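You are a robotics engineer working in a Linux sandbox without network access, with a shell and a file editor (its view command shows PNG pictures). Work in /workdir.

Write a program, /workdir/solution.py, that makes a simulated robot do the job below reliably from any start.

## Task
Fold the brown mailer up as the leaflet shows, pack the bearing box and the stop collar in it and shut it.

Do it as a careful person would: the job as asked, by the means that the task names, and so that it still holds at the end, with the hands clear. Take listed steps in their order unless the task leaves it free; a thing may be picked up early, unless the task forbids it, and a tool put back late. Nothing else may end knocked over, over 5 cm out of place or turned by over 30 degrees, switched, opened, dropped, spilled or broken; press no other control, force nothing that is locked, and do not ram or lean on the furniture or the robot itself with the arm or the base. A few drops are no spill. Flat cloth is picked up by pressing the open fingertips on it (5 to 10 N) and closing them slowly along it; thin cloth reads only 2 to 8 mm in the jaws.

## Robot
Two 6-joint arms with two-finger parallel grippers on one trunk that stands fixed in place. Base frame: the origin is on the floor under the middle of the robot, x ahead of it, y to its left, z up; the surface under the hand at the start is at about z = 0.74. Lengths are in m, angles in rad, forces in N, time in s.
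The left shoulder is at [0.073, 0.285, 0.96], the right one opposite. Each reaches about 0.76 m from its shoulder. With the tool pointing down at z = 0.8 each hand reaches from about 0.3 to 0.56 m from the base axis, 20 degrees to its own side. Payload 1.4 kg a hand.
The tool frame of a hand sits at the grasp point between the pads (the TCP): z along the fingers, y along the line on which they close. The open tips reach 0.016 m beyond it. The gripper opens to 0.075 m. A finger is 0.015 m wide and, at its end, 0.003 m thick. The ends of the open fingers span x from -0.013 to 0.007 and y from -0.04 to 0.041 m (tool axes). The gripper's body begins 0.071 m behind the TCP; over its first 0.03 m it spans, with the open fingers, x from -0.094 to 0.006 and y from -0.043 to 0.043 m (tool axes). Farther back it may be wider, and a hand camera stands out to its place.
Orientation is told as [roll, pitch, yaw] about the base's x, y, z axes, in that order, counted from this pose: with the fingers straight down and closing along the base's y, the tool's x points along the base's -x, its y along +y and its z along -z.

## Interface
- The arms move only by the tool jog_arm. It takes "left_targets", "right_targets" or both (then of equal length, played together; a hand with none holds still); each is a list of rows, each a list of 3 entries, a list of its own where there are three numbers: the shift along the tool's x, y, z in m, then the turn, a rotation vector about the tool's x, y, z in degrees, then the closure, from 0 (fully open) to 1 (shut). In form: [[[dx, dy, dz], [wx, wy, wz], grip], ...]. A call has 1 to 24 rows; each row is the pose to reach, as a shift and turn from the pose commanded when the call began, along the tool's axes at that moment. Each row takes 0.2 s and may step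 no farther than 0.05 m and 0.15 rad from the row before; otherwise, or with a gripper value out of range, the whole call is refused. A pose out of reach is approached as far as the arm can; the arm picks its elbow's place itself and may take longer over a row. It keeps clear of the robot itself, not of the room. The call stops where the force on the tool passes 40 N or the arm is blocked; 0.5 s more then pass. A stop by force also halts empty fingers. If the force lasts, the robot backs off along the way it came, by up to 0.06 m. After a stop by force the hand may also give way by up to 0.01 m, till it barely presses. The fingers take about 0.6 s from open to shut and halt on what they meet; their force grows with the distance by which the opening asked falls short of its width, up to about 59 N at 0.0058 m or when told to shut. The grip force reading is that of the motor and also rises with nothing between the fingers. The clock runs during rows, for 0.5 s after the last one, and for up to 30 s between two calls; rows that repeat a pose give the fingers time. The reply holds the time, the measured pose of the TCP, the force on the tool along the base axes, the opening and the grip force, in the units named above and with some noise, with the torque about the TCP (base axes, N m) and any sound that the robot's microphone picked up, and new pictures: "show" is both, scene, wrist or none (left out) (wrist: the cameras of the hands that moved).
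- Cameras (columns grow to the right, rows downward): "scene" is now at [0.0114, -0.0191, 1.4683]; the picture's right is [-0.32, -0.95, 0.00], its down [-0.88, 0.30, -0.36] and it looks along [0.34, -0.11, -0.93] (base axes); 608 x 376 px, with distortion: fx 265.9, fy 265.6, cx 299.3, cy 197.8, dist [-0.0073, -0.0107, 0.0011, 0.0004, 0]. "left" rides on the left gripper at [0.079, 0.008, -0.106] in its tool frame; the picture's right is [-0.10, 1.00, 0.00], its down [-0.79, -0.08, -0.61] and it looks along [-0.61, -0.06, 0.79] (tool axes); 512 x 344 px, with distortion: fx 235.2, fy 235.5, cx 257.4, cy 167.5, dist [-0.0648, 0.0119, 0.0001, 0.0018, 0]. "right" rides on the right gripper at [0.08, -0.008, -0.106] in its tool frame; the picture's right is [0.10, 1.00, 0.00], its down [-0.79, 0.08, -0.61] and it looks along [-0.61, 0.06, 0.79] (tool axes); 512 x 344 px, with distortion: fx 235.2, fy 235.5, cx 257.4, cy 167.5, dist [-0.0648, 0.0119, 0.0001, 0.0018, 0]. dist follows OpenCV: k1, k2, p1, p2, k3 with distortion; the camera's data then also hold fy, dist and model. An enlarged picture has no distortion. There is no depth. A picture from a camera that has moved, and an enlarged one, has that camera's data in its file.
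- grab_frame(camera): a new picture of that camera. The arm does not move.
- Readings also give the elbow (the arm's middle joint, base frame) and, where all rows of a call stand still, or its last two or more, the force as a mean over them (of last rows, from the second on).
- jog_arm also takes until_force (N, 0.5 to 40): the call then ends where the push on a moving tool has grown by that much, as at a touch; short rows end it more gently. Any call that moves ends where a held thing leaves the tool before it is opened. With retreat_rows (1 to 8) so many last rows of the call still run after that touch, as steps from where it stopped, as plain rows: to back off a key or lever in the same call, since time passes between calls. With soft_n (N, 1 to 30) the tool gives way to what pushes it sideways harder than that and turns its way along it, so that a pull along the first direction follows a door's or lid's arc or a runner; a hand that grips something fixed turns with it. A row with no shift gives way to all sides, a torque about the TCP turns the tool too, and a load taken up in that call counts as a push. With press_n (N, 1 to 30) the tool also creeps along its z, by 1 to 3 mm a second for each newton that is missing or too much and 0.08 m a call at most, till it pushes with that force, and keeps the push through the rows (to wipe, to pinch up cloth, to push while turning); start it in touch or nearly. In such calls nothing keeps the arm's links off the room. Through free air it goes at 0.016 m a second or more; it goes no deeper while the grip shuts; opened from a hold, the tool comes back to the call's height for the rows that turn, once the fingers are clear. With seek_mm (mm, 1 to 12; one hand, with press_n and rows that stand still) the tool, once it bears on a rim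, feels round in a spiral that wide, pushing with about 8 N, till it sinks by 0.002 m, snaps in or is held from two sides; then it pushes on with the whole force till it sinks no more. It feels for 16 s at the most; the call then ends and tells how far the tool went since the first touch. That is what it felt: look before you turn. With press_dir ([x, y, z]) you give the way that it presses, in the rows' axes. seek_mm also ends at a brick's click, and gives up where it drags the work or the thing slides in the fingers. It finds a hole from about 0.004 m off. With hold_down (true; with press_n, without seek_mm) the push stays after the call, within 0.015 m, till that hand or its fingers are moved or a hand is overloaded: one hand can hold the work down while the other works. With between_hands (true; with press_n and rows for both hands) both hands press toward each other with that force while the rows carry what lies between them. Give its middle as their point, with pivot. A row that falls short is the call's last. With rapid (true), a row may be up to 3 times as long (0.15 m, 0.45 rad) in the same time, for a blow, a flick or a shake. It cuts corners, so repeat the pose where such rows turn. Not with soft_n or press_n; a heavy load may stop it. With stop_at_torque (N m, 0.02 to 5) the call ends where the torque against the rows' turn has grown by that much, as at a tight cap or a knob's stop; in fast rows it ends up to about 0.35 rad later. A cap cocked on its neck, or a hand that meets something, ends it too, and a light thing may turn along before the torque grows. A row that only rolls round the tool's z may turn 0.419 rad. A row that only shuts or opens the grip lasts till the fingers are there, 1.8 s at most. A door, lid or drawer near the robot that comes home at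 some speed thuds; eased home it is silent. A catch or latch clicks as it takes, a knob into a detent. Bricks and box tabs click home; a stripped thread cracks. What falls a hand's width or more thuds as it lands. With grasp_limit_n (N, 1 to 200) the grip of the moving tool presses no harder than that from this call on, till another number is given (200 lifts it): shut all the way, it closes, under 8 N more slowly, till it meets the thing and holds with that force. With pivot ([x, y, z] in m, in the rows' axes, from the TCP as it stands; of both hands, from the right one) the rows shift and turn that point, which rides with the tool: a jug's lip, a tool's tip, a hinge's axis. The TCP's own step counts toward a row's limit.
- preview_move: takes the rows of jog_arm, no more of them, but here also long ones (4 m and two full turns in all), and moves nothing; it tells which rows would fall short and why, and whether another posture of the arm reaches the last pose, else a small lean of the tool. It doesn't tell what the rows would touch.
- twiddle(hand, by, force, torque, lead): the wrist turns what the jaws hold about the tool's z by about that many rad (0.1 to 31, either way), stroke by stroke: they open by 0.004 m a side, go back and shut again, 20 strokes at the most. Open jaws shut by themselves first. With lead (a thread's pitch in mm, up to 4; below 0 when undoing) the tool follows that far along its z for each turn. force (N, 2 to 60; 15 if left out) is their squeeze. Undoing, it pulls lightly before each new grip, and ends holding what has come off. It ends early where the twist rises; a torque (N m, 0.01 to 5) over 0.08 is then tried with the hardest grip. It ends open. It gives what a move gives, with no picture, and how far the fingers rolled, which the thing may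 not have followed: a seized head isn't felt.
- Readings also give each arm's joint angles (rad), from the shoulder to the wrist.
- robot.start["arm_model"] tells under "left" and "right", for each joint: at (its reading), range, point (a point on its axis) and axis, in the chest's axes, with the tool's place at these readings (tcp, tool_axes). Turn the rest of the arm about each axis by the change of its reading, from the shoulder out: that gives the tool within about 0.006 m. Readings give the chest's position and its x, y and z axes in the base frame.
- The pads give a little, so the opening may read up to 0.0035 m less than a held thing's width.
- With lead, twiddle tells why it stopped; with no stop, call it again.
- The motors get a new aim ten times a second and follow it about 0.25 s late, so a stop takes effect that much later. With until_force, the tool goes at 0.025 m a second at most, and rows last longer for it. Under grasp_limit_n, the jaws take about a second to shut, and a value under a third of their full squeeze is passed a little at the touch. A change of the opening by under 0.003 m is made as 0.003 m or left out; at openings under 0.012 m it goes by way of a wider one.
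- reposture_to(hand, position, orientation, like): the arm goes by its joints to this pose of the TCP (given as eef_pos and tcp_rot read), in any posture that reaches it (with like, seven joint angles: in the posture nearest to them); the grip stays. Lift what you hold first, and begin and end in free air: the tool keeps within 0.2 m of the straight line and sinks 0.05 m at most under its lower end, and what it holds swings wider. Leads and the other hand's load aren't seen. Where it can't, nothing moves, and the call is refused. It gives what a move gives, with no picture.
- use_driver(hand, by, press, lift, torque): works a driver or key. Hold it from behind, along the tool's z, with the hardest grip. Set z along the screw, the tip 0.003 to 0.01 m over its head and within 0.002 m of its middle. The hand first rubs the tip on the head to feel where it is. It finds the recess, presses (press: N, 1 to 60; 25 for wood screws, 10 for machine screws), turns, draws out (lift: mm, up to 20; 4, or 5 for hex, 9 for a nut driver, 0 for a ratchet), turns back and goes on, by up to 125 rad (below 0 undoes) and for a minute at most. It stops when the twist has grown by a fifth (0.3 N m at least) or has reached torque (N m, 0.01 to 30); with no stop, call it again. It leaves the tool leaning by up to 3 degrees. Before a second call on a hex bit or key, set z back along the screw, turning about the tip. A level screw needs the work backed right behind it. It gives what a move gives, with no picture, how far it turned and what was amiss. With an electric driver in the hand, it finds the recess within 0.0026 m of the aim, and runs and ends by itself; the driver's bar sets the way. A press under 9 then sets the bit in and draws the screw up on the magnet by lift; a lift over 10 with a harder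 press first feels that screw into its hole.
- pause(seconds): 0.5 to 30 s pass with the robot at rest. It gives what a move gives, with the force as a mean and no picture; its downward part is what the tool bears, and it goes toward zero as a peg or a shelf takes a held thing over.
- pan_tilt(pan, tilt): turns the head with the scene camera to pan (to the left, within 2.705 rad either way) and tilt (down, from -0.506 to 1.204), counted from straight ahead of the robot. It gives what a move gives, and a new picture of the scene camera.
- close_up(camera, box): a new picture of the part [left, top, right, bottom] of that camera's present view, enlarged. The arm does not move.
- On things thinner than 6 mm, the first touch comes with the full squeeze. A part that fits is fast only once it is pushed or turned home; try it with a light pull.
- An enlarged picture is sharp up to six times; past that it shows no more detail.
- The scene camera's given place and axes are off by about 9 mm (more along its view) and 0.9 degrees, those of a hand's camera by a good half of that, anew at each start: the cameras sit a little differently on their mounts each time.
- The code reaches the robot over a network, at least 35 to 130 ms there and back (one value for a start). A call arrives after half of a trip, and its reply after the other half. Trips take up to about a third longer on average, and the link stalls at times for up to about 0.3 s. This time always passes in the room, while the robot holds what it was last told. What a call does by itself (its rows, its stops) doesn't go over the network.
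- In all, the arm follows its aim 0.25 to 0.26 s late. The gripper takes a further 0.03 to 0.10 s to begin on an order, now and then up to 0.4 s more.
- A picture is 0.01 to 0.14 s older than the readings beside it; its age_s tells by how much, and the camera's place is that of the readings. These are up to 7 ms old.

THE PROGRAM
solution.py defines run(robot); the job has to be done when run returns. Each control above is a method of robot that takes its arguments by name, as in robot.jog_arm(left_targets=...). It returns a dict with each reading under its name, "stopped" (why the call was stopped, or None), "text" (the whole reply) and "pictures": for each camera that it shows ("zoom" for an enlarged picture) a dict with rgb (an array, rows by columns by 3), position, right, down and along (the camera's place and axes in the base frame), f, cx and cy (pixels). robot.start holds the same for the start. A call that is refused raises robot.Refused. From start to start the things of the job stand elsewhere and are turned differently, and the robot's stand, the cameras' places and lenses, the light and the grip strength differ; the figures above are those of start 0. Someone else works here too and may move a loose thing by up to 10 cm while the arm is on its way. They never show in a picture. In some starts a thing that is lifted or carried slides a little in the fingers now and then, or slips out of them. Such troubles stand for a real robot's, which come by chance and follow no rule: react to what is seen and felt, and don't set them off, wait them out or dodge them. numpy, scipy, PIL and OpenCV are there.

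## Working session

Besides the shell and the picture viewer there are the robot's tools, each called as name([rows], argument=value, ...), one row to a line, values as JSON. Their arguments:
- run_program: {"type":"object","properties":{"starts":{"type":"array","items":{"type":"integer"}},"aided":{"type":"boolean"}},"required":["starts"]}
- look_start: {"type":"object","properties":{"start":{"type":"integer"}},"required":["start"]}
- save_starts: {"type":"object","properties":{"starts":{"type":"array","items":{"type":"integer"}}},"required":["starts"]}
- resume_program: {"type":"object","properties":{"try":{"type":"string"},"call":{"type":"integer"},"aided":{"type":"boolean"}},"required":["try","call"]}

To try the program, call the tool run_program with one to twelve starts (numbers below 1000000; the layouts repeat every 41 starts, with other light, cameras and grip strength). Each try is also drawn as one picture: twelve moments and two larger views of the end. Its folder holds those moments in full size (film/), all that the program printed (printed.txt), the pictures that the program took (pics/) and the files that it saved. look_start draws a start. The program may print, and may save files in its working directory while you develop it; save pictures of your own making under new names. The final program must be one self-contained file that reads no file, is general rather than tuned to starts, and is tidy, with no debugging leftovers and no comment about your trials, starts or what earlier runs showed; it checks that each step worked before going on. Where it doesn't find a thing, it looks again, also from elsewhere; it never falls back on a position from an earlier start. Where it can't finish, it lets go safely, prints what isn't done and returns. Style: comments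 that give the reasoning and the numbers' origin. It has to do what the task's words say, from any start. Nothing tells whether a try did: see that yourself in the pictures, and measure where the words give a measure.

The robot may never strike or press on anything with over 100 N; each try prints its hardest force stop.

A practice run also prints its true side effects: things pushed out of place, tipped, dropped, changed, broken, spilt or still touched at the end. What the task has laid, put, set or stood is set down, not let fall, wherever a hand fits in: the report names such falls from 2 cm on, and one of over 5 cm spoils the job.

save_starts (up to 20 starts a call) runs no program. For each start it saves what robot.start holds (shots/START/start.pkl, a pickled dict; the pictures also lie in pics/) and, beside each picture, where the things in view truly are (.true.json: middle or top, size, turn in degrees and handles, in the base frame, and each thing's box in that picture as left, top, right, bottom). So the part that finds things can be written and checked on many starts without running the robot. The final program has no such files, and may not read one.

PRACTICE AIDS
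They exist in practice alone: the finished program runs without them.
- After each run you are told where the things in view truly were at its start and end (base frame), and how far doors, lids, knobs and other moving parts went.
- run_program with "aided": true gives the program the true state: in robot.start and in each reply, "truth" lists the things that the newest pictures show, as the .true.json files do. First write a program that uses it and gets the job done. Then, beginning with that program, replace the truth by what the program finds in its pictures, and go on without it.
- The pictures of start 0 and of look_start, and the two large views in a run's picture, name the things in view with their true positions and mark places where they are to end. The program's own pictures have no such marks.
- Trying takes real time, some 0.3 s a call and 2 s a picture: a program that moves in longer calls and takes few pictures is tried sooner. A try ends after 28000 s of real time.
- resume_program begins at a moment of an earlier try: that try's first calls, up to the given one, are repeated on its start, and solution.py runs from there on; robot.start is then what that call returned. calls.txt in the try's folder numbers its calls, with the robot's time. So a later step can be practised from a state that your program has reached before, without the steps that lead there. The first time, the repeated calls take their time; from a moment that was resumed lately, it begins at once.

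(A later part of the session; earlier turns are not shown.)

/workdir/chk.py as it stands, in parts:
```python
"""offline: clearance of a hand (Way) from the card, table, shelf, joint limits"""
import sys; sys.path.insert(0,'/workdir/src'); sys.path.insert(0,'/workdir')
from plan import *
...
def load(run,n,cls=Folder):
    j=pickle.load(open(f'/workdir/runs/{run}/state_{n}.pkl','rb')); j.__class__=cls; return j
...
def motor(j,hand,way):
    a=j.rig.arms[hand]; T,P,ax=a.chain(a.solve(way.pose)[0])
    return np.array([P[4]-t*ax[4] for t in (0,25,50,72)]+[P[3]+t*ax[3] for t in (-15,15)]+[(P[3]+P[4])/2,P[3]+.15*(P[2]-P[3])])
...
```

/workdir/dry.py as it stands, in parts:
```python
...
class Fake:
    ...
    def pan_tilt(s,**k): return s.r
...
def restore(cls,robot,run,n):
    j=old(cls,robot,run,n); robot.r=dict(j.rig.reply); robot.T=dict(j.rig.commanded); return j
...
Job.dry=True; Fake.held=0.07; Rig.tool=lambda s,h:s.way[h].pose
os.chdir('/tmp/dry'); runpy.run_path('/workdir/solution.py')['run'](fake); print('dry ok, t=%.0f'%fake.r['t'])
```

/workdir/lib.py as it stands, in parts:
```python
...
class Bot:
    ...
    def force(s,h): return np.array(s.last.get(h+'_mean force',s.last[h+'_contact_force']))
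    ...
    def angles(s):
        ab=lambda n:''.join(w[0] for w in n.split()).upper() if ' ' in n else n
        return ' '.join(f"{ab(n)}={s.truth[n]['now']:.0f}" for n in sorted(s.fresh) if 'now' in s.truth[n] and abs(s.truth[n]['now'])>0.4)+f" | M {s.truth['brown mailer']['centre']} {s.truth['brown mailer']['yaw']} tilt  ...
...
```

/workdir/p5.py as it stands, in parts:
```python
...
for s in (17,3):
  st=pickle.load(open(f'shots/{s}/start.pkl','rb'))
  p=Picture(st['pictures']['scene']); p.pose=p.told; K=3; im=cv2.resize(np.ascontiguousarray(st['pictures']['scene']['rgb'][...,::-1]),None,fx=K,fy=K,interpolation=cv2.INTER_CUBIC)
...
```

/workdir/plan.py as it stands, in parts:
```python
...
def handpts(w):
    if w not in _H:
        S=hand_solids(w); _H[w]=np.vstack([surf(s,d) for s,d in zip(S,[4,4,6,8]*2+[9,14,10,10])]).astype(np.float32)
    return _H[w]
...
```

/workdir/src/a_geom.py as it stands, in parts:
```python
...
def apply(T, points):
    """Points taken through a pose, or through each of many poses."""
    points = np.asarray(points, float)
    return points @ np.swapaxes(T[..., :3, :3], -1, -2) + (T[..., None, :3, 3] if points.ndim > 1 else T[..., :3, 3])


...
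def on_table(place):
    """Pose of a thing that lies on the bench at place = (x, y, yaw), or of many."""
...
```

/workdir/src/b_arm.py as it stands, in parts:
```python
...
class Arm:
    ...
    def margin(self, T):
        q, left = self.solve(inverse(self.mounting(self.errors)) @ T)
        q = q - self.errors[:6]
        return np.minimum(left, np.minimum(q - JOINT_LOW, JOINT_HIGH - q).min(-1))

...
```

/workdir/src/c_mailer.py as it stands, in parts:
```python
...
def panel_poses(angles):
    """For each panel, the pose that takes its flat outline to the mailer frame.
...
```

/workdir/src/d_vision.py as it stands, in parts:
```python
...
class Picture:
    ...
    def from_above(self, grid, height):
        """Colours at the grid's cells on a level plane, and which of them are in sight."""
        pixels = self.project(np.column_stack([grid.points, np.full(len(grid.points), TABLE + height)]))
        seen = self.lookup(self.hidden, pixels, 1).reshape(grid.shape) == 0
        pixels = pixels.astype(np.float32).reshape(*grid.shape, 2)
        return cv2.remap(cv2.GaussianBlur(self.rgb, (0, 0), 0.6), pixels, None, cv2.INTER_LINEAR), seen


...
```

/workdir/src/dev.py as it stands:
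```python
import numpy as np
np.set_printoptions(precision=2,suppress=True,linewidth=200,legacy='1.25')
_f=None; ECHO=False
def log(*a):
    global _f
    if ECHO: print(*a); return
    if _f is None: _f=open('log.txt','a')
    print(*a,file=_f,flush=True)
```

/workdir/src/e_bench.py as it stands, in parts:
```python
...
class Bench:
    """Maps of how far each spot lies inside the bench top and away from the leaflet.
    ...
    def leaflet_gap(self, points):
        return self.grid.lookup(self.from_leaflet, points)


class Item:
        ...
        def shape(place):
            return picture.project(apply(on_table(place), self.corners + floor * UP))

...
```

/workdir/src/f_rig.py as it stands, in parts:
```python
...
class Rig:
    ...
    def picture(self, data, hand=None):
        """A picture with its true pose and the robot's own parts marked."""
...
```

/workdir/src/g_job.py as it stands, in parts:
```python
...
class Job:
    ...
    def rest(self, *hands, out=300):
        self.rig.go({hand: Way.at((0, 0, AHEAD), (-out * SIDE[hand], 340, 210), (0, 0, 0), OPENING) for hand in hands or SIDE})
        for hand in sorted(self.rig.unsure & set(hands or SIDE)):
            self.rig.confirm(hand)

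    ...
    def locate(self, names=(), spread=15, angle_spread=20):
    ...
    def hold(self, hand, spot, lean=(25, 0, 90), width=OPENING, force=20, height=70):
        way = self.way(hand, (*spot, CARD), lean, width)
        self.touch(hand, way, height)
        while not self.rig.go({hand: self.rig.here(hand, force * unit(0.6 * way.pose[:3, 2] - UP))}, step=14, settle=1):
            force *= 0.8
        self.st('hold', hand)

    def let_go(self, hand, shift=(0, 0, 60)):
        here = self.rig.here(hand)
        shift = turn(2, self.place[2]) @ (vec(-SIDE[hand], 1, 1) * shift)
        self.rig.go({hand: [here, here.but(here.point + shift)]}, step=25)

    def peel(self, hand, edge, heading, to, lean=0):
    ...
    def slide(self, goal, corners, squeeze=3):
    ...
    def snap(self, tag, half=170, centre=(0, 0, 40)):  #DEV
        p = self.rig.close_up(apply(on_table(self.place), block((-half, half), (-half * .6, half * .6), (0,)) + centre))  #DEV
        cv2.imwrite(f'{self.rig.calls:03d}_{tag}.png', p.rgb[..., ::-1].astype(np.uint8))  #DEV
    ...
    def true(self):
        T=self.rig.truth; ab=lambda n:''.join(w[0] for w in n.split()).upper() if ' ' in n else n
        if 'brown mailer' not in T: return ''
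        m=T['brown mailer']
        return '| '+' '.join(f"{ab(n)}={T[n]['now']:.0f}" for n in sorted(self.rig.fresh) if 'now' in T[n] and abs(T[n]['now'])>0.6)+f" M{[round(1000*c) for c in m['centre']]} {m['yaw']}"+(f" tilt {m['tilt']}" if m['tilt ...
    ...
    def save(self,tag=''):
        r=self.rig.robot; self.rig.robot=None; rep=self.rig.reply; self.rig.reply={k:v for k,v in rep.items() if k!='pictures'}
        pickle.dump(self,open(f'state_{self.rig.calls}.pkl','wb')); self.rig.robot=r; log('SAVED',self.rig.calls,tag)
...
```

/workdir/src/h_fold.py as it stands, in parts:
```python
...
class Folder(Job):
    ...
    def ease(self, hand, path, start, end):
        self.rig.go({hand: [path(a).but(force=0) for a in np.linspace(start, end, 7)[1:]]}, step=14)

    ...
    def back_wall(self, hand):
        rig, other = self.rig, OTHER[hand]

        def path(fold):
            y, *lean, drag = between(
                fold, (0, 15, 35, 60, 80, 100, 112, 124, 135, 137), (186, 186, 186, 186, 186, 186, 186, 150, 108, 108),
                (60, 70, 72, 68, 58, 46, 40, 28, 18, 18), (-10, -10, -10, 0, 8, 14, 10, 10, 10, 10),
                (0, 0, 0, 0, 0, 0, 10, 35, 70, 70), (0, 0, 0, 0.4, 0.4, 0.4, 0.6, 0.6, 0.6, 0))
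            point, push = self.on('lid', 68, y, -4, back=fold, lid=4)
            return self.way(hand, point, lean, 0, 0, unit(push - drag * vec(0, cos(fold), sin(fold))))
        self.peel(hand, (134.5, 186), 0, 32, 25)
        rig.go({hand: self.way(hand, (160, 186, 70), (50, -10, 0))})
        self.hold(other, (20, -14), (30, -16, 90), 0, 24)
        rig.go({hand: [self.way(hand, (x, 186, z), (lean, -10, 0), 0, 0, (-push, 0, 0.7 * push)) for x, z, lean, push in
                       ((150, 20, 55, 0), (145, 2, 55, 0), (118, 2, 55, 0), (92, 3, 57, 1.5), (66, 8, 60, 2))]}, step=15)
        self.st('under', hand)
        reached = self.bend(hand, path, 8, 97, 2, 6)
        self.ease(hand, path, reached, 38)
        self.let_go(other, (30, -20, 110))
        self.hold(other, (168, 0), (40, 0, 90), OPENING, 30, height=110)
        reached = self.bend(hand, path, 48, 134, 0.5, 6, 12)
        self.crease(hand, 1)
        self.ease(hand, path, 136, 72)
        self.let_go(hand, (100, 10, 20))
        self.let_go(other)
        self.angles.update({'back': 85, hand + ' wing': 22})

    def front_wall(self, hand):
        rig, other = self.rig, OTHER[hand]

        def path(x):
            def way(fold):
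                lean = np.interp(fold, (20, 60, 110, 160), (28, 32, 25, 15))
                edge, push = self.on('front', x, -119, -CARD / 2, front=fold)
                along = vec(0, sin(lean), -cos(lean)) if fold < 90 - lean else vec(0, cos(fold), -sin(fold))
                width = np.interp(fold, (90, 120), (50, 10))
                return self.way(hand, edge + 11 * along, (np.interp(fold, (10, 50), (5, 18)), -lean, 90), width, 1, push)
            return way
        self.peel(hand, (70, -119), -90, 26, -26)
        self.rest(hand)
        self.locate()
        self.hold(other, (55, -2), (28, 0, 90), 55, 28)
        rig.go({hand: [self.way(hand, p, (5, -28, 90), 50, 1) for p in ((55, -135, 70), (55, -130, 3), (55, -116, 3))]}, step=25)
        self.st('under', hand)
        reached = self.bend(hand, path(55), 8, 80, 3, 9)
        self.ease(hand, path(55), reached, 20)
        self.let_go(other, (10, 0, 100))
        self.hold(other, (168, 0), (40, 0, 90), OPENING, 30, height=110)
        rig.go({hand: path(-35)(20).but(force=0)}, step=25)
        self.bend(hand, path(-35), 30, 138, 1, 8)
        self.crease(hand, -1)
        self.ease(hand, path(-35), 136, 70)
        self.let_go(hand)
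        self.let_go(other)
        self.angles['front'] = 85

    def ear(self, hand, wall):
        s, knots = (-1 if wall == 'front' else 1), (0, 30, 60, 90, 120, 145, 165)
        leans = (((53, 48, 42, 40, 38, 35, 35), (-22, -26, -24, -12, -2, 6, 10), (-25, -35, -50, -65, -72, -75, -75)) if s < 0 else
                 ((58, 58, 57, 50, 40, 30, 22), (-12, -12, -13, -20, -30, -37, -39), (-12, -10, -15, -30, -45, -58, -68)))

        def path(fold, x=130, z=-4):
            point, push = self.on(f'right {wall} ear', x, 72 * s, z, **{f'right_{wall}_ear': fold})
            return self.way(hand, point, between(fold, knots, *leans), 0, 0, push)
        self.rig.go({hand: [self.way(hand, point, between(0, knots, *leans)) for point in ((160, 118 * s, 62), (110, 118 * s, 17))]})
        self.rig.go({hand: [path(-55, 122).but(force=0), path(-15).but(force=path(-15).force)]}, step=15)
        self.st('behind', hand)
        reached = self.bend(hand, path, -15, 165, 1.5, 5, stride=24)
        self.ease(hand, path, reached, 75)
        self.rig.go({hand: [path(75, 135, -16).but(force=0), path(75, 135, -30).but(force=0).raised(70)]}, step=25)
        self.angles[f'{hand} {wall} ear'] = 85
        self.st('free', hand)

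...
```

```bash
cd /workdir; grep -v '^$' src/e_bench.py; python3 - <<'E'
import json,glob
for s in range(20):
    for f in glob.glob(f'/workdir/shots/{s}/pics/*scene.true.json'):
        T=json.load(open(f)); T=T if isinstance(T,list) else T.get('things',T)
        if s==0: print([t['name'] for t in T])
E
```

```text
from e_calib import *  #DEV
# ---------------------------------------------------------------- the bench and the goods
def opened(mask, size):
    return cv2.morphologyEx(mask.astype(np.uint8), cv2.MORPH_OPEN, np.ones((size, size), np.uint8))
def largest_hull(mask, whole=False):
    """The convex hull of the largest patch of a mask, or of the whole of it, as a mask."""
    hull = np.zeros(mask.shape, np.uint8)
    patches, _ = cv2.findContours(mask, cv2.RETR_EXTERNAL, cv2.CHAIN_APPROX_SIMPLE)
    if patches:
        cv2.fillConvexPoly(hull, cv2.convexHull(np.vstack(patches) if whole else max(patches, key=cv2.contourArea)), 1)
    return hull
class Bench:
    """Maps of how far each spot lies inside the bench top and away from the leaflet.
    The top is the large dark patch round the blank. Floor and wall are over twice as bright,
    and the leaflet, which stands within the top's outline, is four times as bright."""
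    def __init__(self, picture, place):
        self.grid = Grid((0, -900), (1100, 900), 4)
        rgb, seen = picture.from_above(self.grid, 0)
        blank = self.grid.distance(self.grid.fill(footprint(place, {})))
        light = rgb.sum(-1) / np.median(rgb.sum(-1)[seen & (blank > 20) & (blank < 80)])
        slope = np.hypot(*np.gradient(np.log(cv2.GaussianBlur(light, (0, 0), 1) + 0.05)))
        even = seen & (light < 1.7) & (slope < 0.045)       # floor in shadow is dark too, but beyond a step
        top = largest_hull(opened(even | (blank < 20), 13))         # legs and rails are under 52 mm thick
        top = largest_hull(top & (even | (blank < 0)), True)
        self.inside = -self.grid.distance(top)
        leaflet = largest_hull(opened(seen & (light > 2.8) & (blank > 8) & (self.inside > 8), 3))
        self.from_leaflet = self.grid.distance(leaflet)
    def margin(self, points):
        return self.grid.lookup(self.inside, points)
    def leaflet_gap(self, points):
        return self.grid.lookup(self.from_leaflet, points)
class Item:
    """One of the two goods: its shape, its tint in a picture and where it was last seen."""
    def __init__(self, name, rim, height, tint, squeeze):
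        self.name, self.tint, self.squeeze = name, tint, squeeze
        self.corners = np.array([(x, y, z) for x, y in rim for z in (0, height)], float)
        self.height, self.width = height, 2 * self.corners[:, 0].max()
        self.round = len(rim) > 4
        self.place = None
    def tinted(self, rgb):
        """Half the item's own warmth keeps clear of both card and bench."""
        return warmth(rgb) / self.tint > 0.55
    def spot(self, picture, bench, around=None, reach=130):
        """Rough place of the patch that has the item's tint and about its size, or None."""
        grid = Grid((100, -700), (800, 700), 3) if around is None else Grid(around[:2] - reach, around[:2] + reach, 2)
        rgb, seen = picture.from_above(grid, 0.7 * self.height)
        likely = (bench.leaflet_gap(grid.points) > 0) & (bench.margin(grid.points) > -70)
        mask = opened(self.tinted(rgb) & seen & likely.reshape(grid.shape), 2)
        _, _, boxes, middles = cv2.connectedComponentsWithStats(cv2.dilate(mask, np.ones((3, 3), np.uint8)))
        fitting = [(box[4], k) for k, box in enumerate(boxes) if k and
                   box[4] * grid.step ** 2 > 300 and max(box[2:4]) * grid.step < 2 * self.width]
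        return grid.point(middles[max(fitting)[1]][::-1]) if fitting else None
    def fit(self, picture, spot, floor=0):
        """Exact place of the item near spot, or None if the patch there has not its outline.
        The patch's extent in 36 directions is compared with that of the item's shape; directions
        in which the robot or the picture's edge cuts it off are left out."""
        def shape(place):
            return picture.project(apply(on_table(place), self.corners + floor * UP))
        near = np.zeros(picture.size, np.uint8)
        region = picture.project(block((-60, 60), (-60, 60), (0, self.height)) + (*spot[:2], TABLE))
        cv2.fillConvexPoly(near, cv2.convexHull(region.astype(np.int32)), 1)
        rgb = cv2.GaussianBlur(picture.rgb, (0, 0), 1)
        own = self.tinted(rgb) & (near > 0) & (picture.hidden == 0)
        if own.sum() < 40:
            return None
        if not self.round:      # half of the box's top is a white label, twice as bright as its blue
            white = (rgb.min(-1) > 0.95 * np.median(rgb[own].max(-1))) & (abs(warmth(rgb)) < 0.07)
            own |= white & (near > 0) & (picture.hidden == 0)
        pixels = np.argwhere(largest_hull(opened(own, 2)))[:, ::-1].astype(float)
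        if len(pixels) < 40:
            return None
        ways = np.array([(cos(a), sin(a)) for a in range(0, 360, 10)])
        extent, ends = (pixels @ ways.T).max(0), pixels[(pixels @ ways.T).argmax(0)]
        free = np.all([picture.lookup(picture.hidden, ends + 3 * way, 1) == 0 for way in ways[::4]], 0)
        if free.sum() < 14:
            return None
        scale = np.ptp(shape((*spot[:2], 0)) @ ways.T, axis=0).min() / self.width      # pixels to the mm
        def misfit(place):
            return ((shape(place) @ ways.T).max(0) - extent)[free] / scale
        best = min((least_squares(misfit, (*spot[:2], yaw), loss='soft_l1', max_nfev=25)
                    for yaw in ((0,) if self.round else (0, 30, 60))), key=lambda result: result.cost)
        miss = np.percentile(abs(best.fun), 80)
        log('  item', self.name, best.x.round(1), 'miss', round(miss, 1), free.sum())  #DEV
        return best.x if miss < 2 + 1.5 / scale else None
def goods():
    """Sizes as measured in pictures. The carton is gripped gently, the heavy brass ring firmly."""
    return [Item('bearing box', [(27, 27), (-27, 27), (-27, -27), (27, -27)], 18, -0.33, 14),
            Item('stop collar', arc(0, 0, 22, 0, 345, 24), 17, 0.45, 25)]
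['brown mailer', 'bearing box', 'brown mailer inside', 'stop collar', 'brown mailer left back ear', 'brown mailer front wall', 'brown mailer left outer wall', 'brown mailer left wall top', 'brown mailer left lid wing', 'brown mailer left inner wall', 'brown mailer back wall', 'brown mailer right front ear', 'brown mailer left front ear', 'brown mailer lid', 'brown mailer right outer wall', 'brown mailer right wall top']
```

```bash
cd /workdir; cat > p6.py <<'E'
import sys; sys.path.insert(0,'/workdir/src')
from h_fold import *
import json,glob
tiles=[]; BB={}
for s in range(20):
    st=pickle.load(open(f'shots/{s}/start.pkl','rb'))
    T=json.load(open(glob.glob(f'shots/{s}/pics/*scene.true.json')[0])); m=[t for t in T if t['name']=='brown mailer'][0]
    class Rb: start=st
    rig=Rig(Rb); p=rig.picture(st['pictures']['scene']); pl=vec(1000*m['centre'][0],1000*m['centre'][1],m['yaw'])
    b=Bench(p,pl); BB[s]=(b,pl); g=b.grid; rgb,seen=p.from_above(g,0)
    im=np.ascontiguousarray((255*(np.clip(rgb,0,255)/255)**.7).astype(np.uint8)[...,::-1]); im[~seen]//=2
    im[abs(b.inside)<3]=(0,255,0); im[abs(b.from_leaflet)<3]=(0,0,255)
    xs=np.arange(100,1100,4.); row=lambda y:xs[np.argmax(b.leaflet_gap(np.c_[xs,0*xs+y])<0)]
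    edge=lambda y:xs[np.argmax(b.margin(np.c_[xs,0*xs+y])>0)]
    print(s,pl,'leaflet',[row(y) for y in (-200,-100,0,100,200)],'edge',[edge(y) for y in (-300,0,300)])
    tiles.append(im)
pickle.dump(BB,open('benches.pkl','wb'))
t=[np.ascontiguousarray(x[::-1,::-1] if x.shape[0]<x.shape[1] else x.transpose(1,0,2)[::-1,::-1])[40:,50:-50] for x in tiles]
cv2.imwrite('v/m.png',cv2.resize(np.vstack([np.hstack(t[i:i+5]) for i in range(0,20,5)]),None,fx=.75,fy=.75,interpolation=cv2.INTER_AREA))
E
python3 p6.py | sed 's/np.float64//g; s/[()]//g; s/\.0//g'
```

```text
Traceback (most recent call last):
  File "/workdir/p6.py", line 7, in <module>
    T=json.load(open(glob.glob(f'shots/{s}/pics/*scene.true.json')[0])); m=[t for t in T if t['name']=='brown mailer'][0]
                                                                                            ~^^^^^^^^
TypeError: string indices must be integers, not 'str'
```

View /workdir/v/m.png

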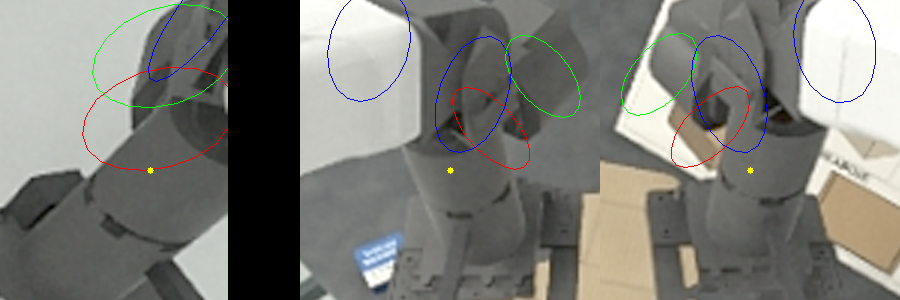

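```bash
cd /workdir; sed -i "s/; m=\[t for t in T if/; T=T if isinstance(T,list) else T['things']; m=[t for t in T if/" p6.py; python3 p6.py | sed 's/np.float64//g; s/[()]//g; s/\.0//g'
```

```text
0 [360. -95. -21.] leaflet [100, 100, 100, 100, 100] edge [216, 152, 100]
1 [ 280.  -18. -105.] leaflet [100, 652, 656, 100, 100] edge [200, 160, 100]
2 [ 293.  -71. -122.] leaflet [100, 100, 100, 100, 100] edge [172, 176, 100]
3 [ 406.   12. -102.] leaflet [100, 752, 100, 100, 100] edge [228, 228, 100]
4 [ 382. -137.   38.] leaflet [100, 100, 100, 100, 100] edge [204, 156, 100]
5 [ 248.   18. -114.] leaflet [564, 584, 604, 100, 100] edge [172, 108, 228]
6 [464. -56. -77.] leaflet [100, 796, 792, 100, 100] edge [100, 316, 320]
7 [ 308. -181. -106.] leaflet [624, 624, 628, 100, 100] edge [176, 192, 228]
8 [ 380. -196.  -69.] leaflet [700, 700, 704, 708, 100] edge [224, 224, 228]
9 [342.  16. -96.] leaflet [100, 100, 636, 640, 100] edge [100, 216, 224]
10 [ 396. -187.  -63.] leaflet [684, 100, 100, 100, 100] edge [228, 232, 100]
11 [ 365. -149. -114.] leaflet [656, 656, 660, 664, 668] edge [220, 220, 232]
12 [ 314. -164. -148.] leaflet [600, 100, 100, 100, 100] edge [132, 364, 100]
13 [474. -40. -48.] leaflet [100, 772, 772, 100, 100] edge [264, 264, 264]
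14 [541. -15. 137.] leaflet [824, 828, 832, 100, 100] edge [296, 296, 316]
15 [ 259. -116.  -60.] leaflet [612, 100, 100, 100, 100] edge [208, 100, 100]
16 [481.  15. -65.] leaflet [760, 756, 756, 760, 764] edge [292, 296, 304]
17 [ 416.  -52. -105.] leaflet [784, 788, 788, 792, 808] edge [264, 264, 268]
18 [400. -54. -75.] leaflet [100, 100, 100, 100, 100] edge [264, 252, 268]
19 [ 452.   17. -118.] leaflet [100, 100, 736, 724, 100] edge [256, 252, 252]
```

View /workdir/v/m.png

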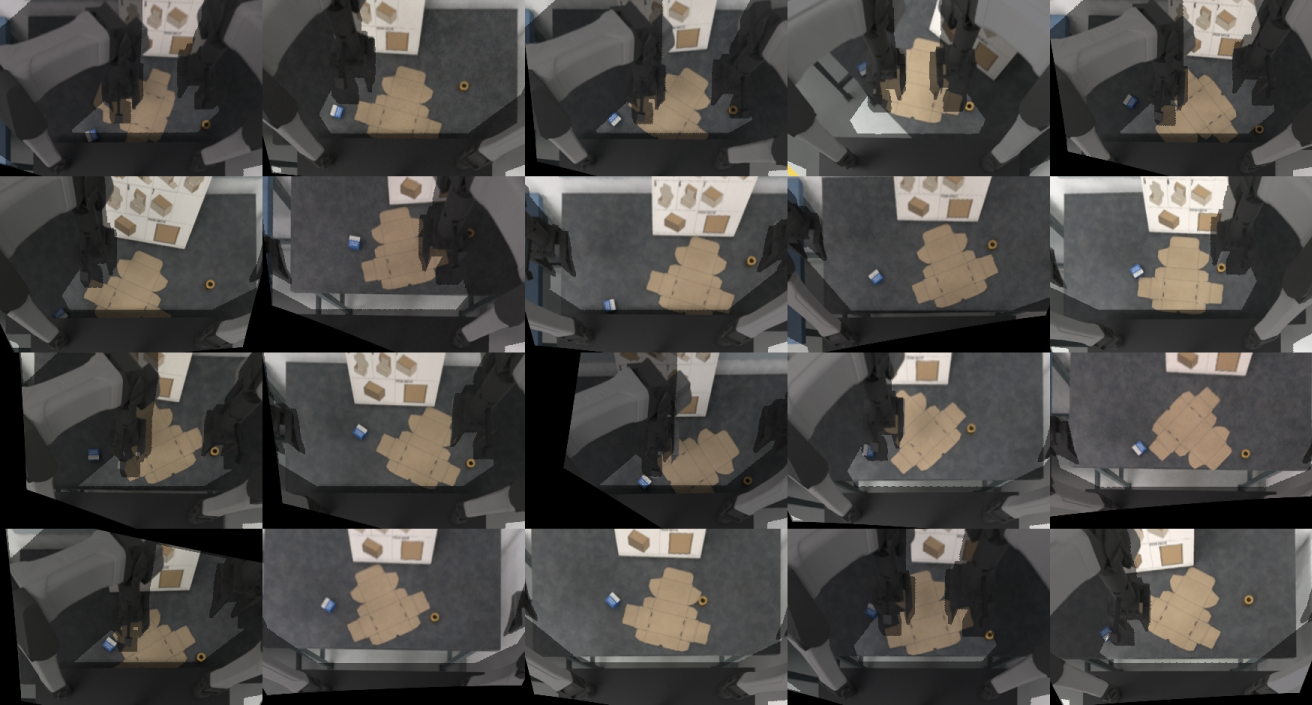

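```bash
cd /workdir; python3 - <<'E'
p='src/h_fold.py'; s=open(p).read()
s=s.replace('''        self.ease(hand, path, reached, 38)
        self.let_go(other, (30, -20, 110))
        self.hold(other, (168, 0), (40, 0, 90), OPENING, 30, height=110)
''','''        self.ease(hand, path, reached, 34)
        self.let_go(other, (130, -20, 110))
        self.let_go(hand, (110, 0, 10))
        self.angles.update({'back': 50, hand + ' wing': 20})
        self.rest()
        self.locate(['back'])
        self.save()  #DEV
        self.peel(hand, (55, -119), -90, 33, -18)
        self.hold(other, (168, 0), (40, 0, 90), OPENING, 30, height=110)
        start = path(36).but(force=0)
        beside = self.way(hand, (180, 170, 70), (70, -10, 0))
        rig.go({hand: [self.way(hand, (180, 40, 110), (40, -10, 40)), beside, start]})
''')
s=s.replace('''        self.peel(hand, (70, -119), -90, 26, -26)
        self.rest(hand)
        self.locate()
''','').replace("width = np.interp(fold, (90, 120), (50, 10))","width = np.interp(fold, (90, 120), (50, 30))")
s=s.replace("self.angles.update({'back': 85, hand + ' wing': 22})","self.angles.update({'back': 92, 'front': 13, 'left back ear': -38, 'right back ear': -38})")
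s=s.replace("self.angles['front'] = 85","self.angles.update({'front': 92, 'left front ear': -38, 'right front ear': -38})")
s=s.replace("self.ease(hand, path, 136, 72)","self.ease(hand, path, 136, 80)").replace("self.ease(hand, path(-35), 136, 70)","self.ease(hand, path(-35), 136, 78)")
open(p,'w').write(s)
E
cat > solution.py <<'E'
import sys; sys.path.insert(0,'/workdir/src')
from h_fold import *
def run(robot):
    j=Folder.restore(robot,'030_start17',108); rig=j.rig; R,Lh='right','left'
    j.back_wall(R); j.rest(); j.locate(['back']); j.save()
    j.slide(vec(435,0,-90),{R:(146,-63,135),Lh:(-146,-63,45)}); j.rest(); j.locate(['back']); j.save()
    j.front_wall(R); j.rest(); j.locate(['back','front']); j.snap('front'); j.save()
    for h in (R,Lh):
        j.hold(OTHER[h],(175,0),(30,0,90),75,26,height=100)
        j.ear(h,'back'); j.ear(h,'front')
        j.let_go(OTHER[h],(20,0,100))
    j.rest(); j.locate(); j.snap('ears'); j.save()
    robot.pan_tilt(pan=2.5,tilt=-0.5)
E
python3 - <<'E'
# dev check: hand + wrist motor against the standing lid, in the dry run
p='/workdir/dry.py'; s=open(p).read()
s=s.replace("os.chdir('/tmp/dry')","""from chk import motor,FILL,handpts,cKDTree,ab
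oldcheck=Rig.check; JOB=[]
def check(rig,rows):
    oldcheck(rig,rows); j=JOB[0] if JOB else None
    if j is None or j.angles.get('back',0)<30 or os.environ.get('NOLID'): return
    F=on_table(j.place); PP=panel_poses(j.angles); P=np.vstack([apply(F@PP[n],FILL[n][::5]) for n in ('lid','tuck','left wing','right wing')]); tree=cKDTree(P); out={}
    for r in rows:
        for h,w in r.items():
            if w.force.any() and np.linalg.norm(tree.query(w.point)[0])<50: continue
            H=apply(w.pose,handpts(int(round(w.width/5)*5))); H=H[np.linalg.norm(H-w.point,axis=1)>40]
            for k,v in (('hand '+h,tree.query(H[::2],distance_upper_bound=40)[0].min()),('motor '+h,tree.query(motor(j,h,w))[0].min()-36)): out[k]=min(out.get(k,99),v)
    bad={k:round(v) for k,v in out.items() if v<12}
    if bad: print('LID',rig.calls+1,bad,[f.name+':'+str(f.lineno) for f in traceback.extract_stack() if 'src/h_' in f.filename or 'solution' in f.filename][-2:])
import traceback; Rig.check=check; r0=Job.restore.__func__
Job.restore=classmethod(lambda c,*a:(JOB.append(r0(c,*a)),JOB[0])[1])
os.chdir('/tmp/dry')""")
open(p,'w').write(s)
E
./dry.py 2>&1 | tail -20
```

```text
LID 211 {'hand left': 1} ['run:9']
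LID 212 {'hand left': 1} ['run:9']
LID 220 {'hand right': 7} ['ear:120', 'bend:19']
LID 221 {'hand right': 3} ['ear:120', 'bend:19']
LID 223 {'hand right': 3} ['ear:121', 'ease:29']
LID 234 {'motor right': 9} ['ear:120', 'bend:19']
LID 237 {'hand left': 1} ['run:11']
LID 238 {'hand right': 10} ['run:9']
LID 239 {'hand right': 9} ['run:9']
LID 240 {'hand right': 10} ['run:9']
LID 251 {'hand left': 10} ['ear:121', 'ease:29']
NEAR 258 {'table left': 12}
NEAR 259 {'table left': 12}
LID 261 {'motor left': 8} ['ear:120', 'bend:19']
LID 262 {'motor left': 1} ['ear:120', 'bend:19']
NEAR 263 {'table left': 12}
LID 263 {'motor left': 4} ['ear:121', 'ease:29']
NEAR 264 {'table left': 12}
LID 265 {'hand right': 10} ['run:11']
dry ok, t=487
```

```bash
cd /workdir; sed -i 's/j.hold(OTHER\[h\],(175,0),(30,0,90),75,26,height=100)/j.hold(OTHER[h],(180,-14),(36,0,90),60,26,height=60)/; s/j.let_go(OTHER\[h\],(20,0,100))/j.let_go(OTHER[h],(50,0,80))/' solution.py; sed -i 's/(-22, -26, -24, -12, -2, 6, 10)/(-22, -26, -24, -12, -3, 4, 6)/' src/h_fold.py; ./dry.py 2>&1 | tail -20
```

```text
LID 170 {'motor left': 1, 'motor right': 1} ['run:6']
LID 172 {'hand left': 1, 'motor left': -26} ['run:7', 'front_wall:94']
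LID 173 {'hand left': 1, 'motor left': -27} ['run:7', 'front_wall:94']
LID 174 {'hand left': 2, 'motor left': -26} ['run:7', 'front_wall:94']
LID 182 {'hand left': 1, 'motor left': -26} ['run:7', 'front_wall:99']
LID 183 {'hand left': 1} ['run:7', 'front_wall:100']
LID 220 {'hand right': 7} ['ear:120', 'bend:19']
LID 221 {'hand right': 3} ['ear:120', 'bend:19']
LID 223 {'hand right': 3} ['ear:121', 'ease:29']
LID 234 {'motor right': 7} ['ear:120', 'bend:19']
LID 235 {'motor right': 11} ['ear:121', 'ease:29']
LID 251 {'hand left': 10} ['ear:121', 'ease:29']
NEAR 258 {'table left': 12}
NEAR 259 {'table left': 12}
LID 261 {'motor left': 6} ['ear:120', 'bend:19']
LID 262 {'motor left': -1} ['ear:120', 'bend:19']
NEAR 263 {'table left': 12}
LID 263 {'motor left': 2} ['ear:121', 'ease:29']
NEAR 264 {'table left': 12}
dry ok, t=486
```

resume_program(try="030_start17", call=108, aided=true)

```text
start 17: the program ran to its end; ended at 439 s after 146 calls; force stops 1, the hardest at 40 N; side effects: none; picture: runs/048_start17/film.png
truly, at the start (base frame, m): brown mailer middle [0.416, -0.052, 0.741], turned -105.0 degrees; bearing box middle [0.534, 0.222, 0.749], turned 45.0 degrees; brown mailer inside top [0.42, -0.053, 0.743], turned -105.0 degrees; stop collar middle [0.528, -0.239, 0.748], turned 26.0 degrees; brown mailer right inner wall middle [0.367, -0.24, 0.742], turned to -0.0 degrees (shut 90.0, open 0.0); brown mailer right wall top middle [0.376, -0.207, 0.742], turned to -0.0 degrees (shut 90.0, open 0.0); brown mailer right outer wall middle [0.385, -0.173, 0.742], turned to 0.0 degrees (shut 90.0, open 0.0); brown mailer right front ear middle [0.303, -0.141, 0.742], turned to 0.0 degrees (shut 90.0, open 0.0); brown mailer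 left inner wall middle [0.465, 0.136, 0.742], turned to 0.0 degrees (shut 90.0, open 0.0)
truly, at the end (base frame, m): brown mailer middle [0.338, -0.022, 0.742], turned -99.0 degrees; bearing box middle [0.431, 0.495, 0.749], turned 45.0 degrees; brown mailer inside top [0.342, -0.023, 0.743], turned -99.0 degrees; stop collar middle [0.423, -0.498, 0.748], turned 27.0 degrees; brown mailer right inner wall middle [0.309, -0.214, 0.742], turned to -0.2 degrees (shut 90.0, open 0.0); brown mailer right wall top middle [0.314, -0.18, 0.742], turned to 0.0 degrees (shut 90.0, open 0.0); brown mailer left inner wall middle [0.367, 0.17, 0.742], turned to 0.1 degrees (shut 90.0, open 0.0); brown mailer right outer wall middle [0.319, -0.146, 0.742], turned to 0.4 degrees (shut 90.0, open 0.0); brown mailer right lid wing middle [0.481, -0.15, 0.788], turned to 5.9 degrees (shut 90.0, open 0.0); brown mailer right back ear middle [0.406, -0.149, 0.747], turned to -0.4 degrees (shut 90.0, open 0.0); brown mailer left wall top middle [0.362, 0.136, 0.742], turned to -0.1 degrees (shut 90.0, open 0.0); brown mailer left outer wall middle [0.357, 0.101, 0.742], turned to 0.0 degrees (shut 90.0, open 0.0); brown mailer right front ear middle [0.235, -0.123, 0.742], turned to 0.0 degrees (shut 90.0, open 0.0); brown mailer left front ear middle [0.269, 0.105, 0.742], turned to 1.2 degrees (shut 90.0, open 0.0); brown mailer left back ear middle [0.44, 0.079, 0.747], turned to -0.8 degrees (shut 90.0, open 0.0); brown mailer left lid wing middle [0.514, 0.058, 0.787], turned to 0.0 degrees (shut 90.0, open 0.0)
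truly, parts that move: brown mailer right inner wall turns from 90 (shut) to 0 (open) degrees: -0 at the start, -0.2 to 0.4 on the way, -0.2 at the end; brown mailer right wall top turns from 90 (shut) to 0 (open) degrees: -0 at the start, -0.1 to 1.1 on the way, 0 at the end; brown mailer right outer wall turns from 90 (shut) to 0 (open) degrees: 0 at the start, -1.9 to 0.5 on the way, 0.4 at the end; brown mailer right front ear turns from 90 (shut) to 0 (open) degrees: 0 at the start, 0 to 0 on the way, 0 at the end; brown mailer left inner wall turns from 90 (shut) to 0 (open) degrees: 0 at the start, 0 to 2.7 on the way, 0.1 at the end; brown mailer right back ear turns from 90 (shut) to 0 (open) degrees: 0.1 at the start, -7.6 to 1.4 on the way, -0.4 at the end; brown mailer left wall top turns from 90 (shut) to 0 (open) degrees: 0.2 at the start, -0.4 to 4.9 on the way, -0.1 at the end; brown mailer right lid wing turns from 90 (shut) to 0 (open) degrees: 0 at the start, -8 to 47.7 on the way, 5.9 at the end
```

```bash
cd /workdir; X='cop' ./rr 180 | sed -E 's/ (RLW|LLW|lid|TF)=-?[0-9]+//g' | awk '/crease|behind|free|SAVED|locate|peeled|under|STOP|NEAR|REACH|tilt/' | cut -c1-170; ./vv 2 0.9
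```

```text
NEAR 121 {'table right': 10}
121 216s under r [74.8 193.1 11] e[9 7 3] F[4.1 0.7 -0.2] w0.0 | BW=4 M[343, -55, 741] -92.0
locate [348.4 -54.2 -91.7 46.9] moved [4 -2 3.2] 229 0.91 | M[343, -55, 741] -92.0
SAVED 133 
STOP 145 stopped in row 17 (right hand): the force on the tool passed its limit at 40 N (the readings are from after the stop); the commanded pose is now the measured one
NEAR 146 {'table right': 7}
146 263s bend 57 f0.5 r [75.3 124.5 106] e[7 4 -8] F[1.2 0.6 -0.3] w0.0 | BW=54 LBE=-1 LFE=3 LIW=2 LOW=5 LWT=2 M[352, -58, 762] -90.0 tilt 10
147 264s bend 66 f1.1 r [73.7 106.2 115.7] e[6 4 -7] F[0.4 2.2 -0.6] w0.0 | BW=66 LBE=-4 LFE=3 LIW=2 LOW=5 LWT=3 M[351, -58, 763] -90.0 tilt 10
148 265s bend 77 f1.6 r [74.1 82.6 119] e[6 -0 -9] F[1.3 0.7 -0.5] w0.0 | BW=72 LBE=-4 LFE=3 LIW=2 LOW=5 LWT=3 M[340, -55, 764] -94.0 tilt 10
149 266s bend 88 f1.3 r [74.3 60.7 120.8] e[6 3 -10] F[1.4 1.1 0.4] w0.0 | BW=72 LBE=-4 LFE=3 LIW=3 LOW=5 LWT=3 M[326, -50, 765] -99.0 tilt 11
150 267s bend 100 f1.0 r [74.8 36 116.8] e[7 3 -12] F[-0.1 0.9 0.3] w0.0 | BW=75 LBE=-5 LFE=3 LIW=2 LOW=5 LWT=3 M[311, -47, 762] -103.0 tilt 10
151 269s bend 114 f0.3 r [76.1 15 111.6] e[8 8 -10] F[2.6 1.1 0.8] w0.0 | BW=78 LBE=-5 LFE=4 LOW=5 LWT=2 M[299, -42, 758] -107.0 tilt 8
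154 274s crease 7 147.4 144.2 r [100.6 -4.2 38.9] e[12 -40 -15] F[-0.6 1.2 0.3] w0.0 | BW=56 LBE=-1 LFE=1 M[285, -34, 742] -112.0
155 276s crease 10 166.4 163.2 r [111.6 -23.7 19.3] e[11 -19 -20] F[0.1 0.5 0.9] w0.0 | BW=59 LBE=-1 LFE=1 M[281, -32, 741] -114.0
locate [349.6 -56.6 -91.4 91.7] moved [1.3 -2.4 0.3] 18 0.07 | LFE=1 M[280, -31, 742] -114.0
SAVED 162 
locate [440.1 3.2 -89.4 93.4] moved [5.1 3.2 0.6] 13 0.05 | LBE=-1 RBE=-1 RWT=1 M[372, 24, 742] -112.0
SAVED 168 
172 313s under r [57.3 -119.7 4.2] e[2 -4 1] F[1.2 -0.7 0.3] w50.1 | LOW=1 RWT=1 M[372, 23, 741] -112.0
191 340s crease 7 154.4 147.7 r [-19.3 -14.2 20.3] e[14 2 -15] F[0.3 -0.4 0.5] w30.9 | BW=8 M[373, 23, 742] -112.0
192 342s crease 10 171.8 165.1 r [-11 -17.8 5.6] e[8 -4 -15] F[-1.5 -0.4 4.2] w30.9 | BW=8 M[373, 23, 741] -112.0
locate [442.2 -1.5 -90.4 91.6 92.3] moved [2.1 -4.7 -1] 11 0.04 | RWT=1 M[372, 23, 742] -112.0
SAVED 199 
204 363s behind r [126.4 65.9 11.3] e[-1 -4 -6] F[-0.4 0.6 -0.7] w0.0 | BW=10 RWT=1 M[373, 22, 742] -112.0
207 367s bend 68 f0.2 r [109.9 18.2 11.5] e[3 -1 -4] F[0.8 0.7 -0.7] w0.0 | BW=15 LFE=1 LOW=1 RWT=1 M[373, 22, 743] -112.0 tilt 1
208 368s bend 80 f0.5 r [101.5 16.7 11.1] e[9 1 -5] F[3.2 -1.1 0] w0.0 | BW=16 LBE=1 LFE=2 LOW=2 RWT=1 M[373, 22, 746] -112.0 tilt 3
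209 369s bend 81 f1.8 r [98.6 24.2 10.8] e[14 8 -5] F[5 1.6 0.5] w0.0 | BW=15 LBE=3 LFE=4 LOW=5 RBE=-1 RWT=1 M[373, 22, 749] -112.0 tilt 5
210 370s bend 90 f3.5 r [93 26.8 15.9] e[10 10 0] F[6.6 0.8 1.4] w0.0 | BW=16 LBE=4 LFE=5 LOW=6 LWT=1 RWT=1 M[374, 23, 753] -112.0 tilt 7
211 371s bend 98 f4.4 r [89.1 34.7 22.4] e[12 17 7] F[9.3 -0.3 1.8] w0.0 | BW=15 LBE=7 LFE=8 LOW=9 LWT=1 RBE=-1 RWT=1 M[374, 24, 760] -112.0 tilt 10
212 372s bend 101 f4.9 r [88.6 39.8 21.8] e[16 20 6] F[10.7 -1.9 1] w0.0 | BW=14 LBE=8 LFE=9 LOW=10 LWT=2 RBE=-3 RWT=1 M[375, 24, 764] -112.0 tilt 12
214 375s free r [130.9 18.4 80] e[0 -2 -6] F[1 1.3 -1.1] w0.0 | BW=18 LBE=1 LFE=2 LOW=4 LWT=5 RBE=1 RWT=1 M[374, 23, 761] -112.0 tilt 9
216 379s behind r [128.8 -63.5 19.4] e[1 7 2] F[-0.4 0.3 1.3] w0.0 | BW=16 LBE=1 LFE=1 RBE=1 M[373, 22, 742] -112.0
225 391s free r [129.1 -21.6 81.4] e[-2 -1 -4] F[-0.8 -0.2 -0.5] w0.0 | BW=14 LBE=1 LFE=1 RBE=-1 M[373, 22, 742] -112.0
231 406s behind l [-132.1 59 2.4] e[-5 -11 -15] F[0.6 2.1 -1.1] w0.0 | BW=14 RBE=-1 M[359, 14, 742] -106.0
234 410s bend 68 f0.2 l [-113.7 11.1 2] e[-11 -7 -14] F[-1.1 1.1 -2.1] w0.0 | BW=14 LBE=2 RBE=-1 M[335, -17, 743] -100.0 tilt 1
235 411s bend 77 f1.4 l [-104.6 13.3 3.3] e[-12 -3 -13] F[-2.4 0.5 -0.5] w0.0 | BW=14 LBE=3 RBE=-1 M[339, -27, 743] -99.0 tilt 1
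236 412s bend 77 f3.1 l [-101.5 22 4.7] e[-15 6 -11] F[-4.9 0.8 -1] w0.0 | BW=14 LBE=8 M[343, -27, 748] -101.0 tilt 6
238 415s free l [-133.8 13.2 72.9] e[-3 -7 -13] F[0.6 1.5 -1.4] w0.0 | BW=13 M[336, -30, 751] -98.0 tilt 9
240 419s behind l [-133.9 -72 12.3] e[-6 -2 -5] F[1 0.2 0.4] w0.0 | BW=10 LFE=1 M[336, -30, 747] -98.0 tilt 6
241 420s bend 9 f1.5 l [-136 -53.3 12.9] e[-6 0 -4] F[-0.6 -0.9 -1.3] w0.0 | BW=10 LFE=1 M[336, -30, 747] -98.0 tilt 6
242 422s bend 29 f1.6 l [-131.8 -38 13.6] e[-6 -1 -3] F[0.5 -1.2 -1.1] w0.0 | BW=10 LFE=1 M[336, -30, 747] -98.0 tilt 6
243 423s bend 47 f2.1 l [-120.7 -29.3 11.7] e[-3 -3 -4] F[0.5 -0.6 -0.7] w0.0 | BW=10 LFE=1 M[336, -30, 747] -98.0 tilt 6
NEAR 244 {'table left': 13}
244 424s bend 71 f2.7 l [-105.8 -22.2 15.9] e[1 -3 0] F[-0.1 -0.4 0.7] w0.0 | BW=10 LFE=1 M[336, -30, 747] -98.0 tilt 6
NEAR 245 {'table left': 12}
245 425s bend 97 f2.7 l [-89.2 -27.2 12] e[1 -12 -3] F[-0.5 -1 0.2] w0.0 | BW=10 LFE=1 M[336, -30, 747] -98.0 tilt 6
246 426s bend 136 f2.4 l [-72.3 -35.4 10.5] e[1 -16 -5] F[0.2 -0.5 0.4] w0.0 | BW=10 LFE=1 M[336, -30, 747] -98.0 tilt 6
247 428s bend 179 f1.2 l [-58.6 -52.4 8.6] e[-5 -14 -8] F[-0.7 0.4 -0.5] w0.0 | BW=10 LFE=1 M[336, -30, 747] -98.0 tilt 6
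NEAR 248 {'table left': 11}
NEAR 249 {'table left': 12}
249 431s free l [-134.6 -27.3 73.6] e[-4 -7 -12] F[0.1 -0.9 -0.5] w0.0 | BW=10 LBE=-1 LFE=1 M[338, -22, 742] -99.0
locate [442.2 -7.5 -89.8] moved [0 -6 0.6] 5 0.02 | LBE=-1 LFE=1 M[338, -22, 742] -99.0
SAVED 253 
```

```bash
cd /workdir; tr -s ' ' < runs/048_start17/log.txt | sed 's/\[ /[/g; s/ \]/]/g; s/\. / /g; s/\.\]/]/g' | awk '/SAVED 133/,/^146/' | cut -c1-190; grep -E '^ *14[45]\b' runs/048_start17/calls.txt | cut -c1-300; ls runs/048_start17/film; python3 - <<'E'
import cv2,glob,numpy as np
f=sorted(glob.glob('/workdir/runs/048_start17/film/*'))
cv2.imwrite('/workdir/v/m.png',np.hstack([cv2.imread(x)[:300,100:640] for x in f[3:5]]))
E
```

```text
SAVED 133 
135 touch cop -39 F [-1.6 1.1 -4.4] tips [52.6 -120.6 0.4] [53.1 -45.7 3.9] w74.9 g 0.0 | BW=44 RLW=21 M[343, -55, 741] -92.0
 > 136 right hand out of reach, approached as far as the arm can: row 5 (row 5: the arm would meet the robot's body; short by 0.018 m and 0.07 rad)
136 down cop -42 F [-5.3 1.2 -19.6] tips [53.5 -119.3 -0.1] [53.6 -44.5 3.9] w74.9 g 0.1 | BW=44 RLW=21 M[343, -55, 741] -92.0
137 down cop -42 F [-5.1 0.8 -19.4] tips [53.4 -118.8 -0.4] [53.3 -44 4.1] w74.9 g 0.0 | BW=44 RLW=21 M[343, -55, 741] -92.0
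138 closed cop -41 F [-5.7 1 -20] tips [54.2 -117.4 -0.4] [54.1 -43.8 4] w73.8 g 11.6 | BW=44 RLW=21 M[343, -55, 741] -92.0
 > 139 right hand out of reach, approached as far as the arm can: row 1 (row 1: the arm would meet the robot's body; short by 0.015 m and 0.052 rad)
139 tilted cop -41 F [-4.1 1 -20.1] tips [55.8 -117.2 -0.9] [55.8 -43.5 3.7] w73.8 g 11.4 | BW=44 RLW=21 M[343, -55, 741] -92.0
 > 140 right hand out of reach, approached as far as the arm can: row 1 (row 1: the arm would meet the robot's body; short by 0.005 m and 0.017 rad)
 > 141 right hand out of reach, approached as far as the arm can: row 1 (row 1: the arm would meet the robot's body; short by 0.009 m and 0.122 rad)
144 256s hold l [-167.3 2.9 5.5] e[1 1 -0] F[-6.7 2.6 26.3] w75.0 | M[343, -55, 742] -92.0
STOP 145 stopped in row 17 (right hand): the force on the tool passed its limit at 40 N (the readings are from after the stop); the commanded pose is now the measured one
NEAR 146 {'table right': 7}
146 263s bend 57 f0.5 r [75.3 124.5 106] e[7 4 -8] F[1.2 0.6 -0.3] w0.0 | BW=54 LBE=-1 LFE=3 LIW=2 LOW=5 LWT=2 RLW=23 TF=-1 M[352, -58, 762] -90.0 tilt 10
144 255.6 s jog_arm
145 259.6 s jog_arm
00_185s.png
01_210s.png
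02_222s.png
03_252s.png
04_266s.png
05_298s.png
06_315s.png
07_352s.png
08_371s.png
09_412s.png
10_436s.png
11_439s.png
```

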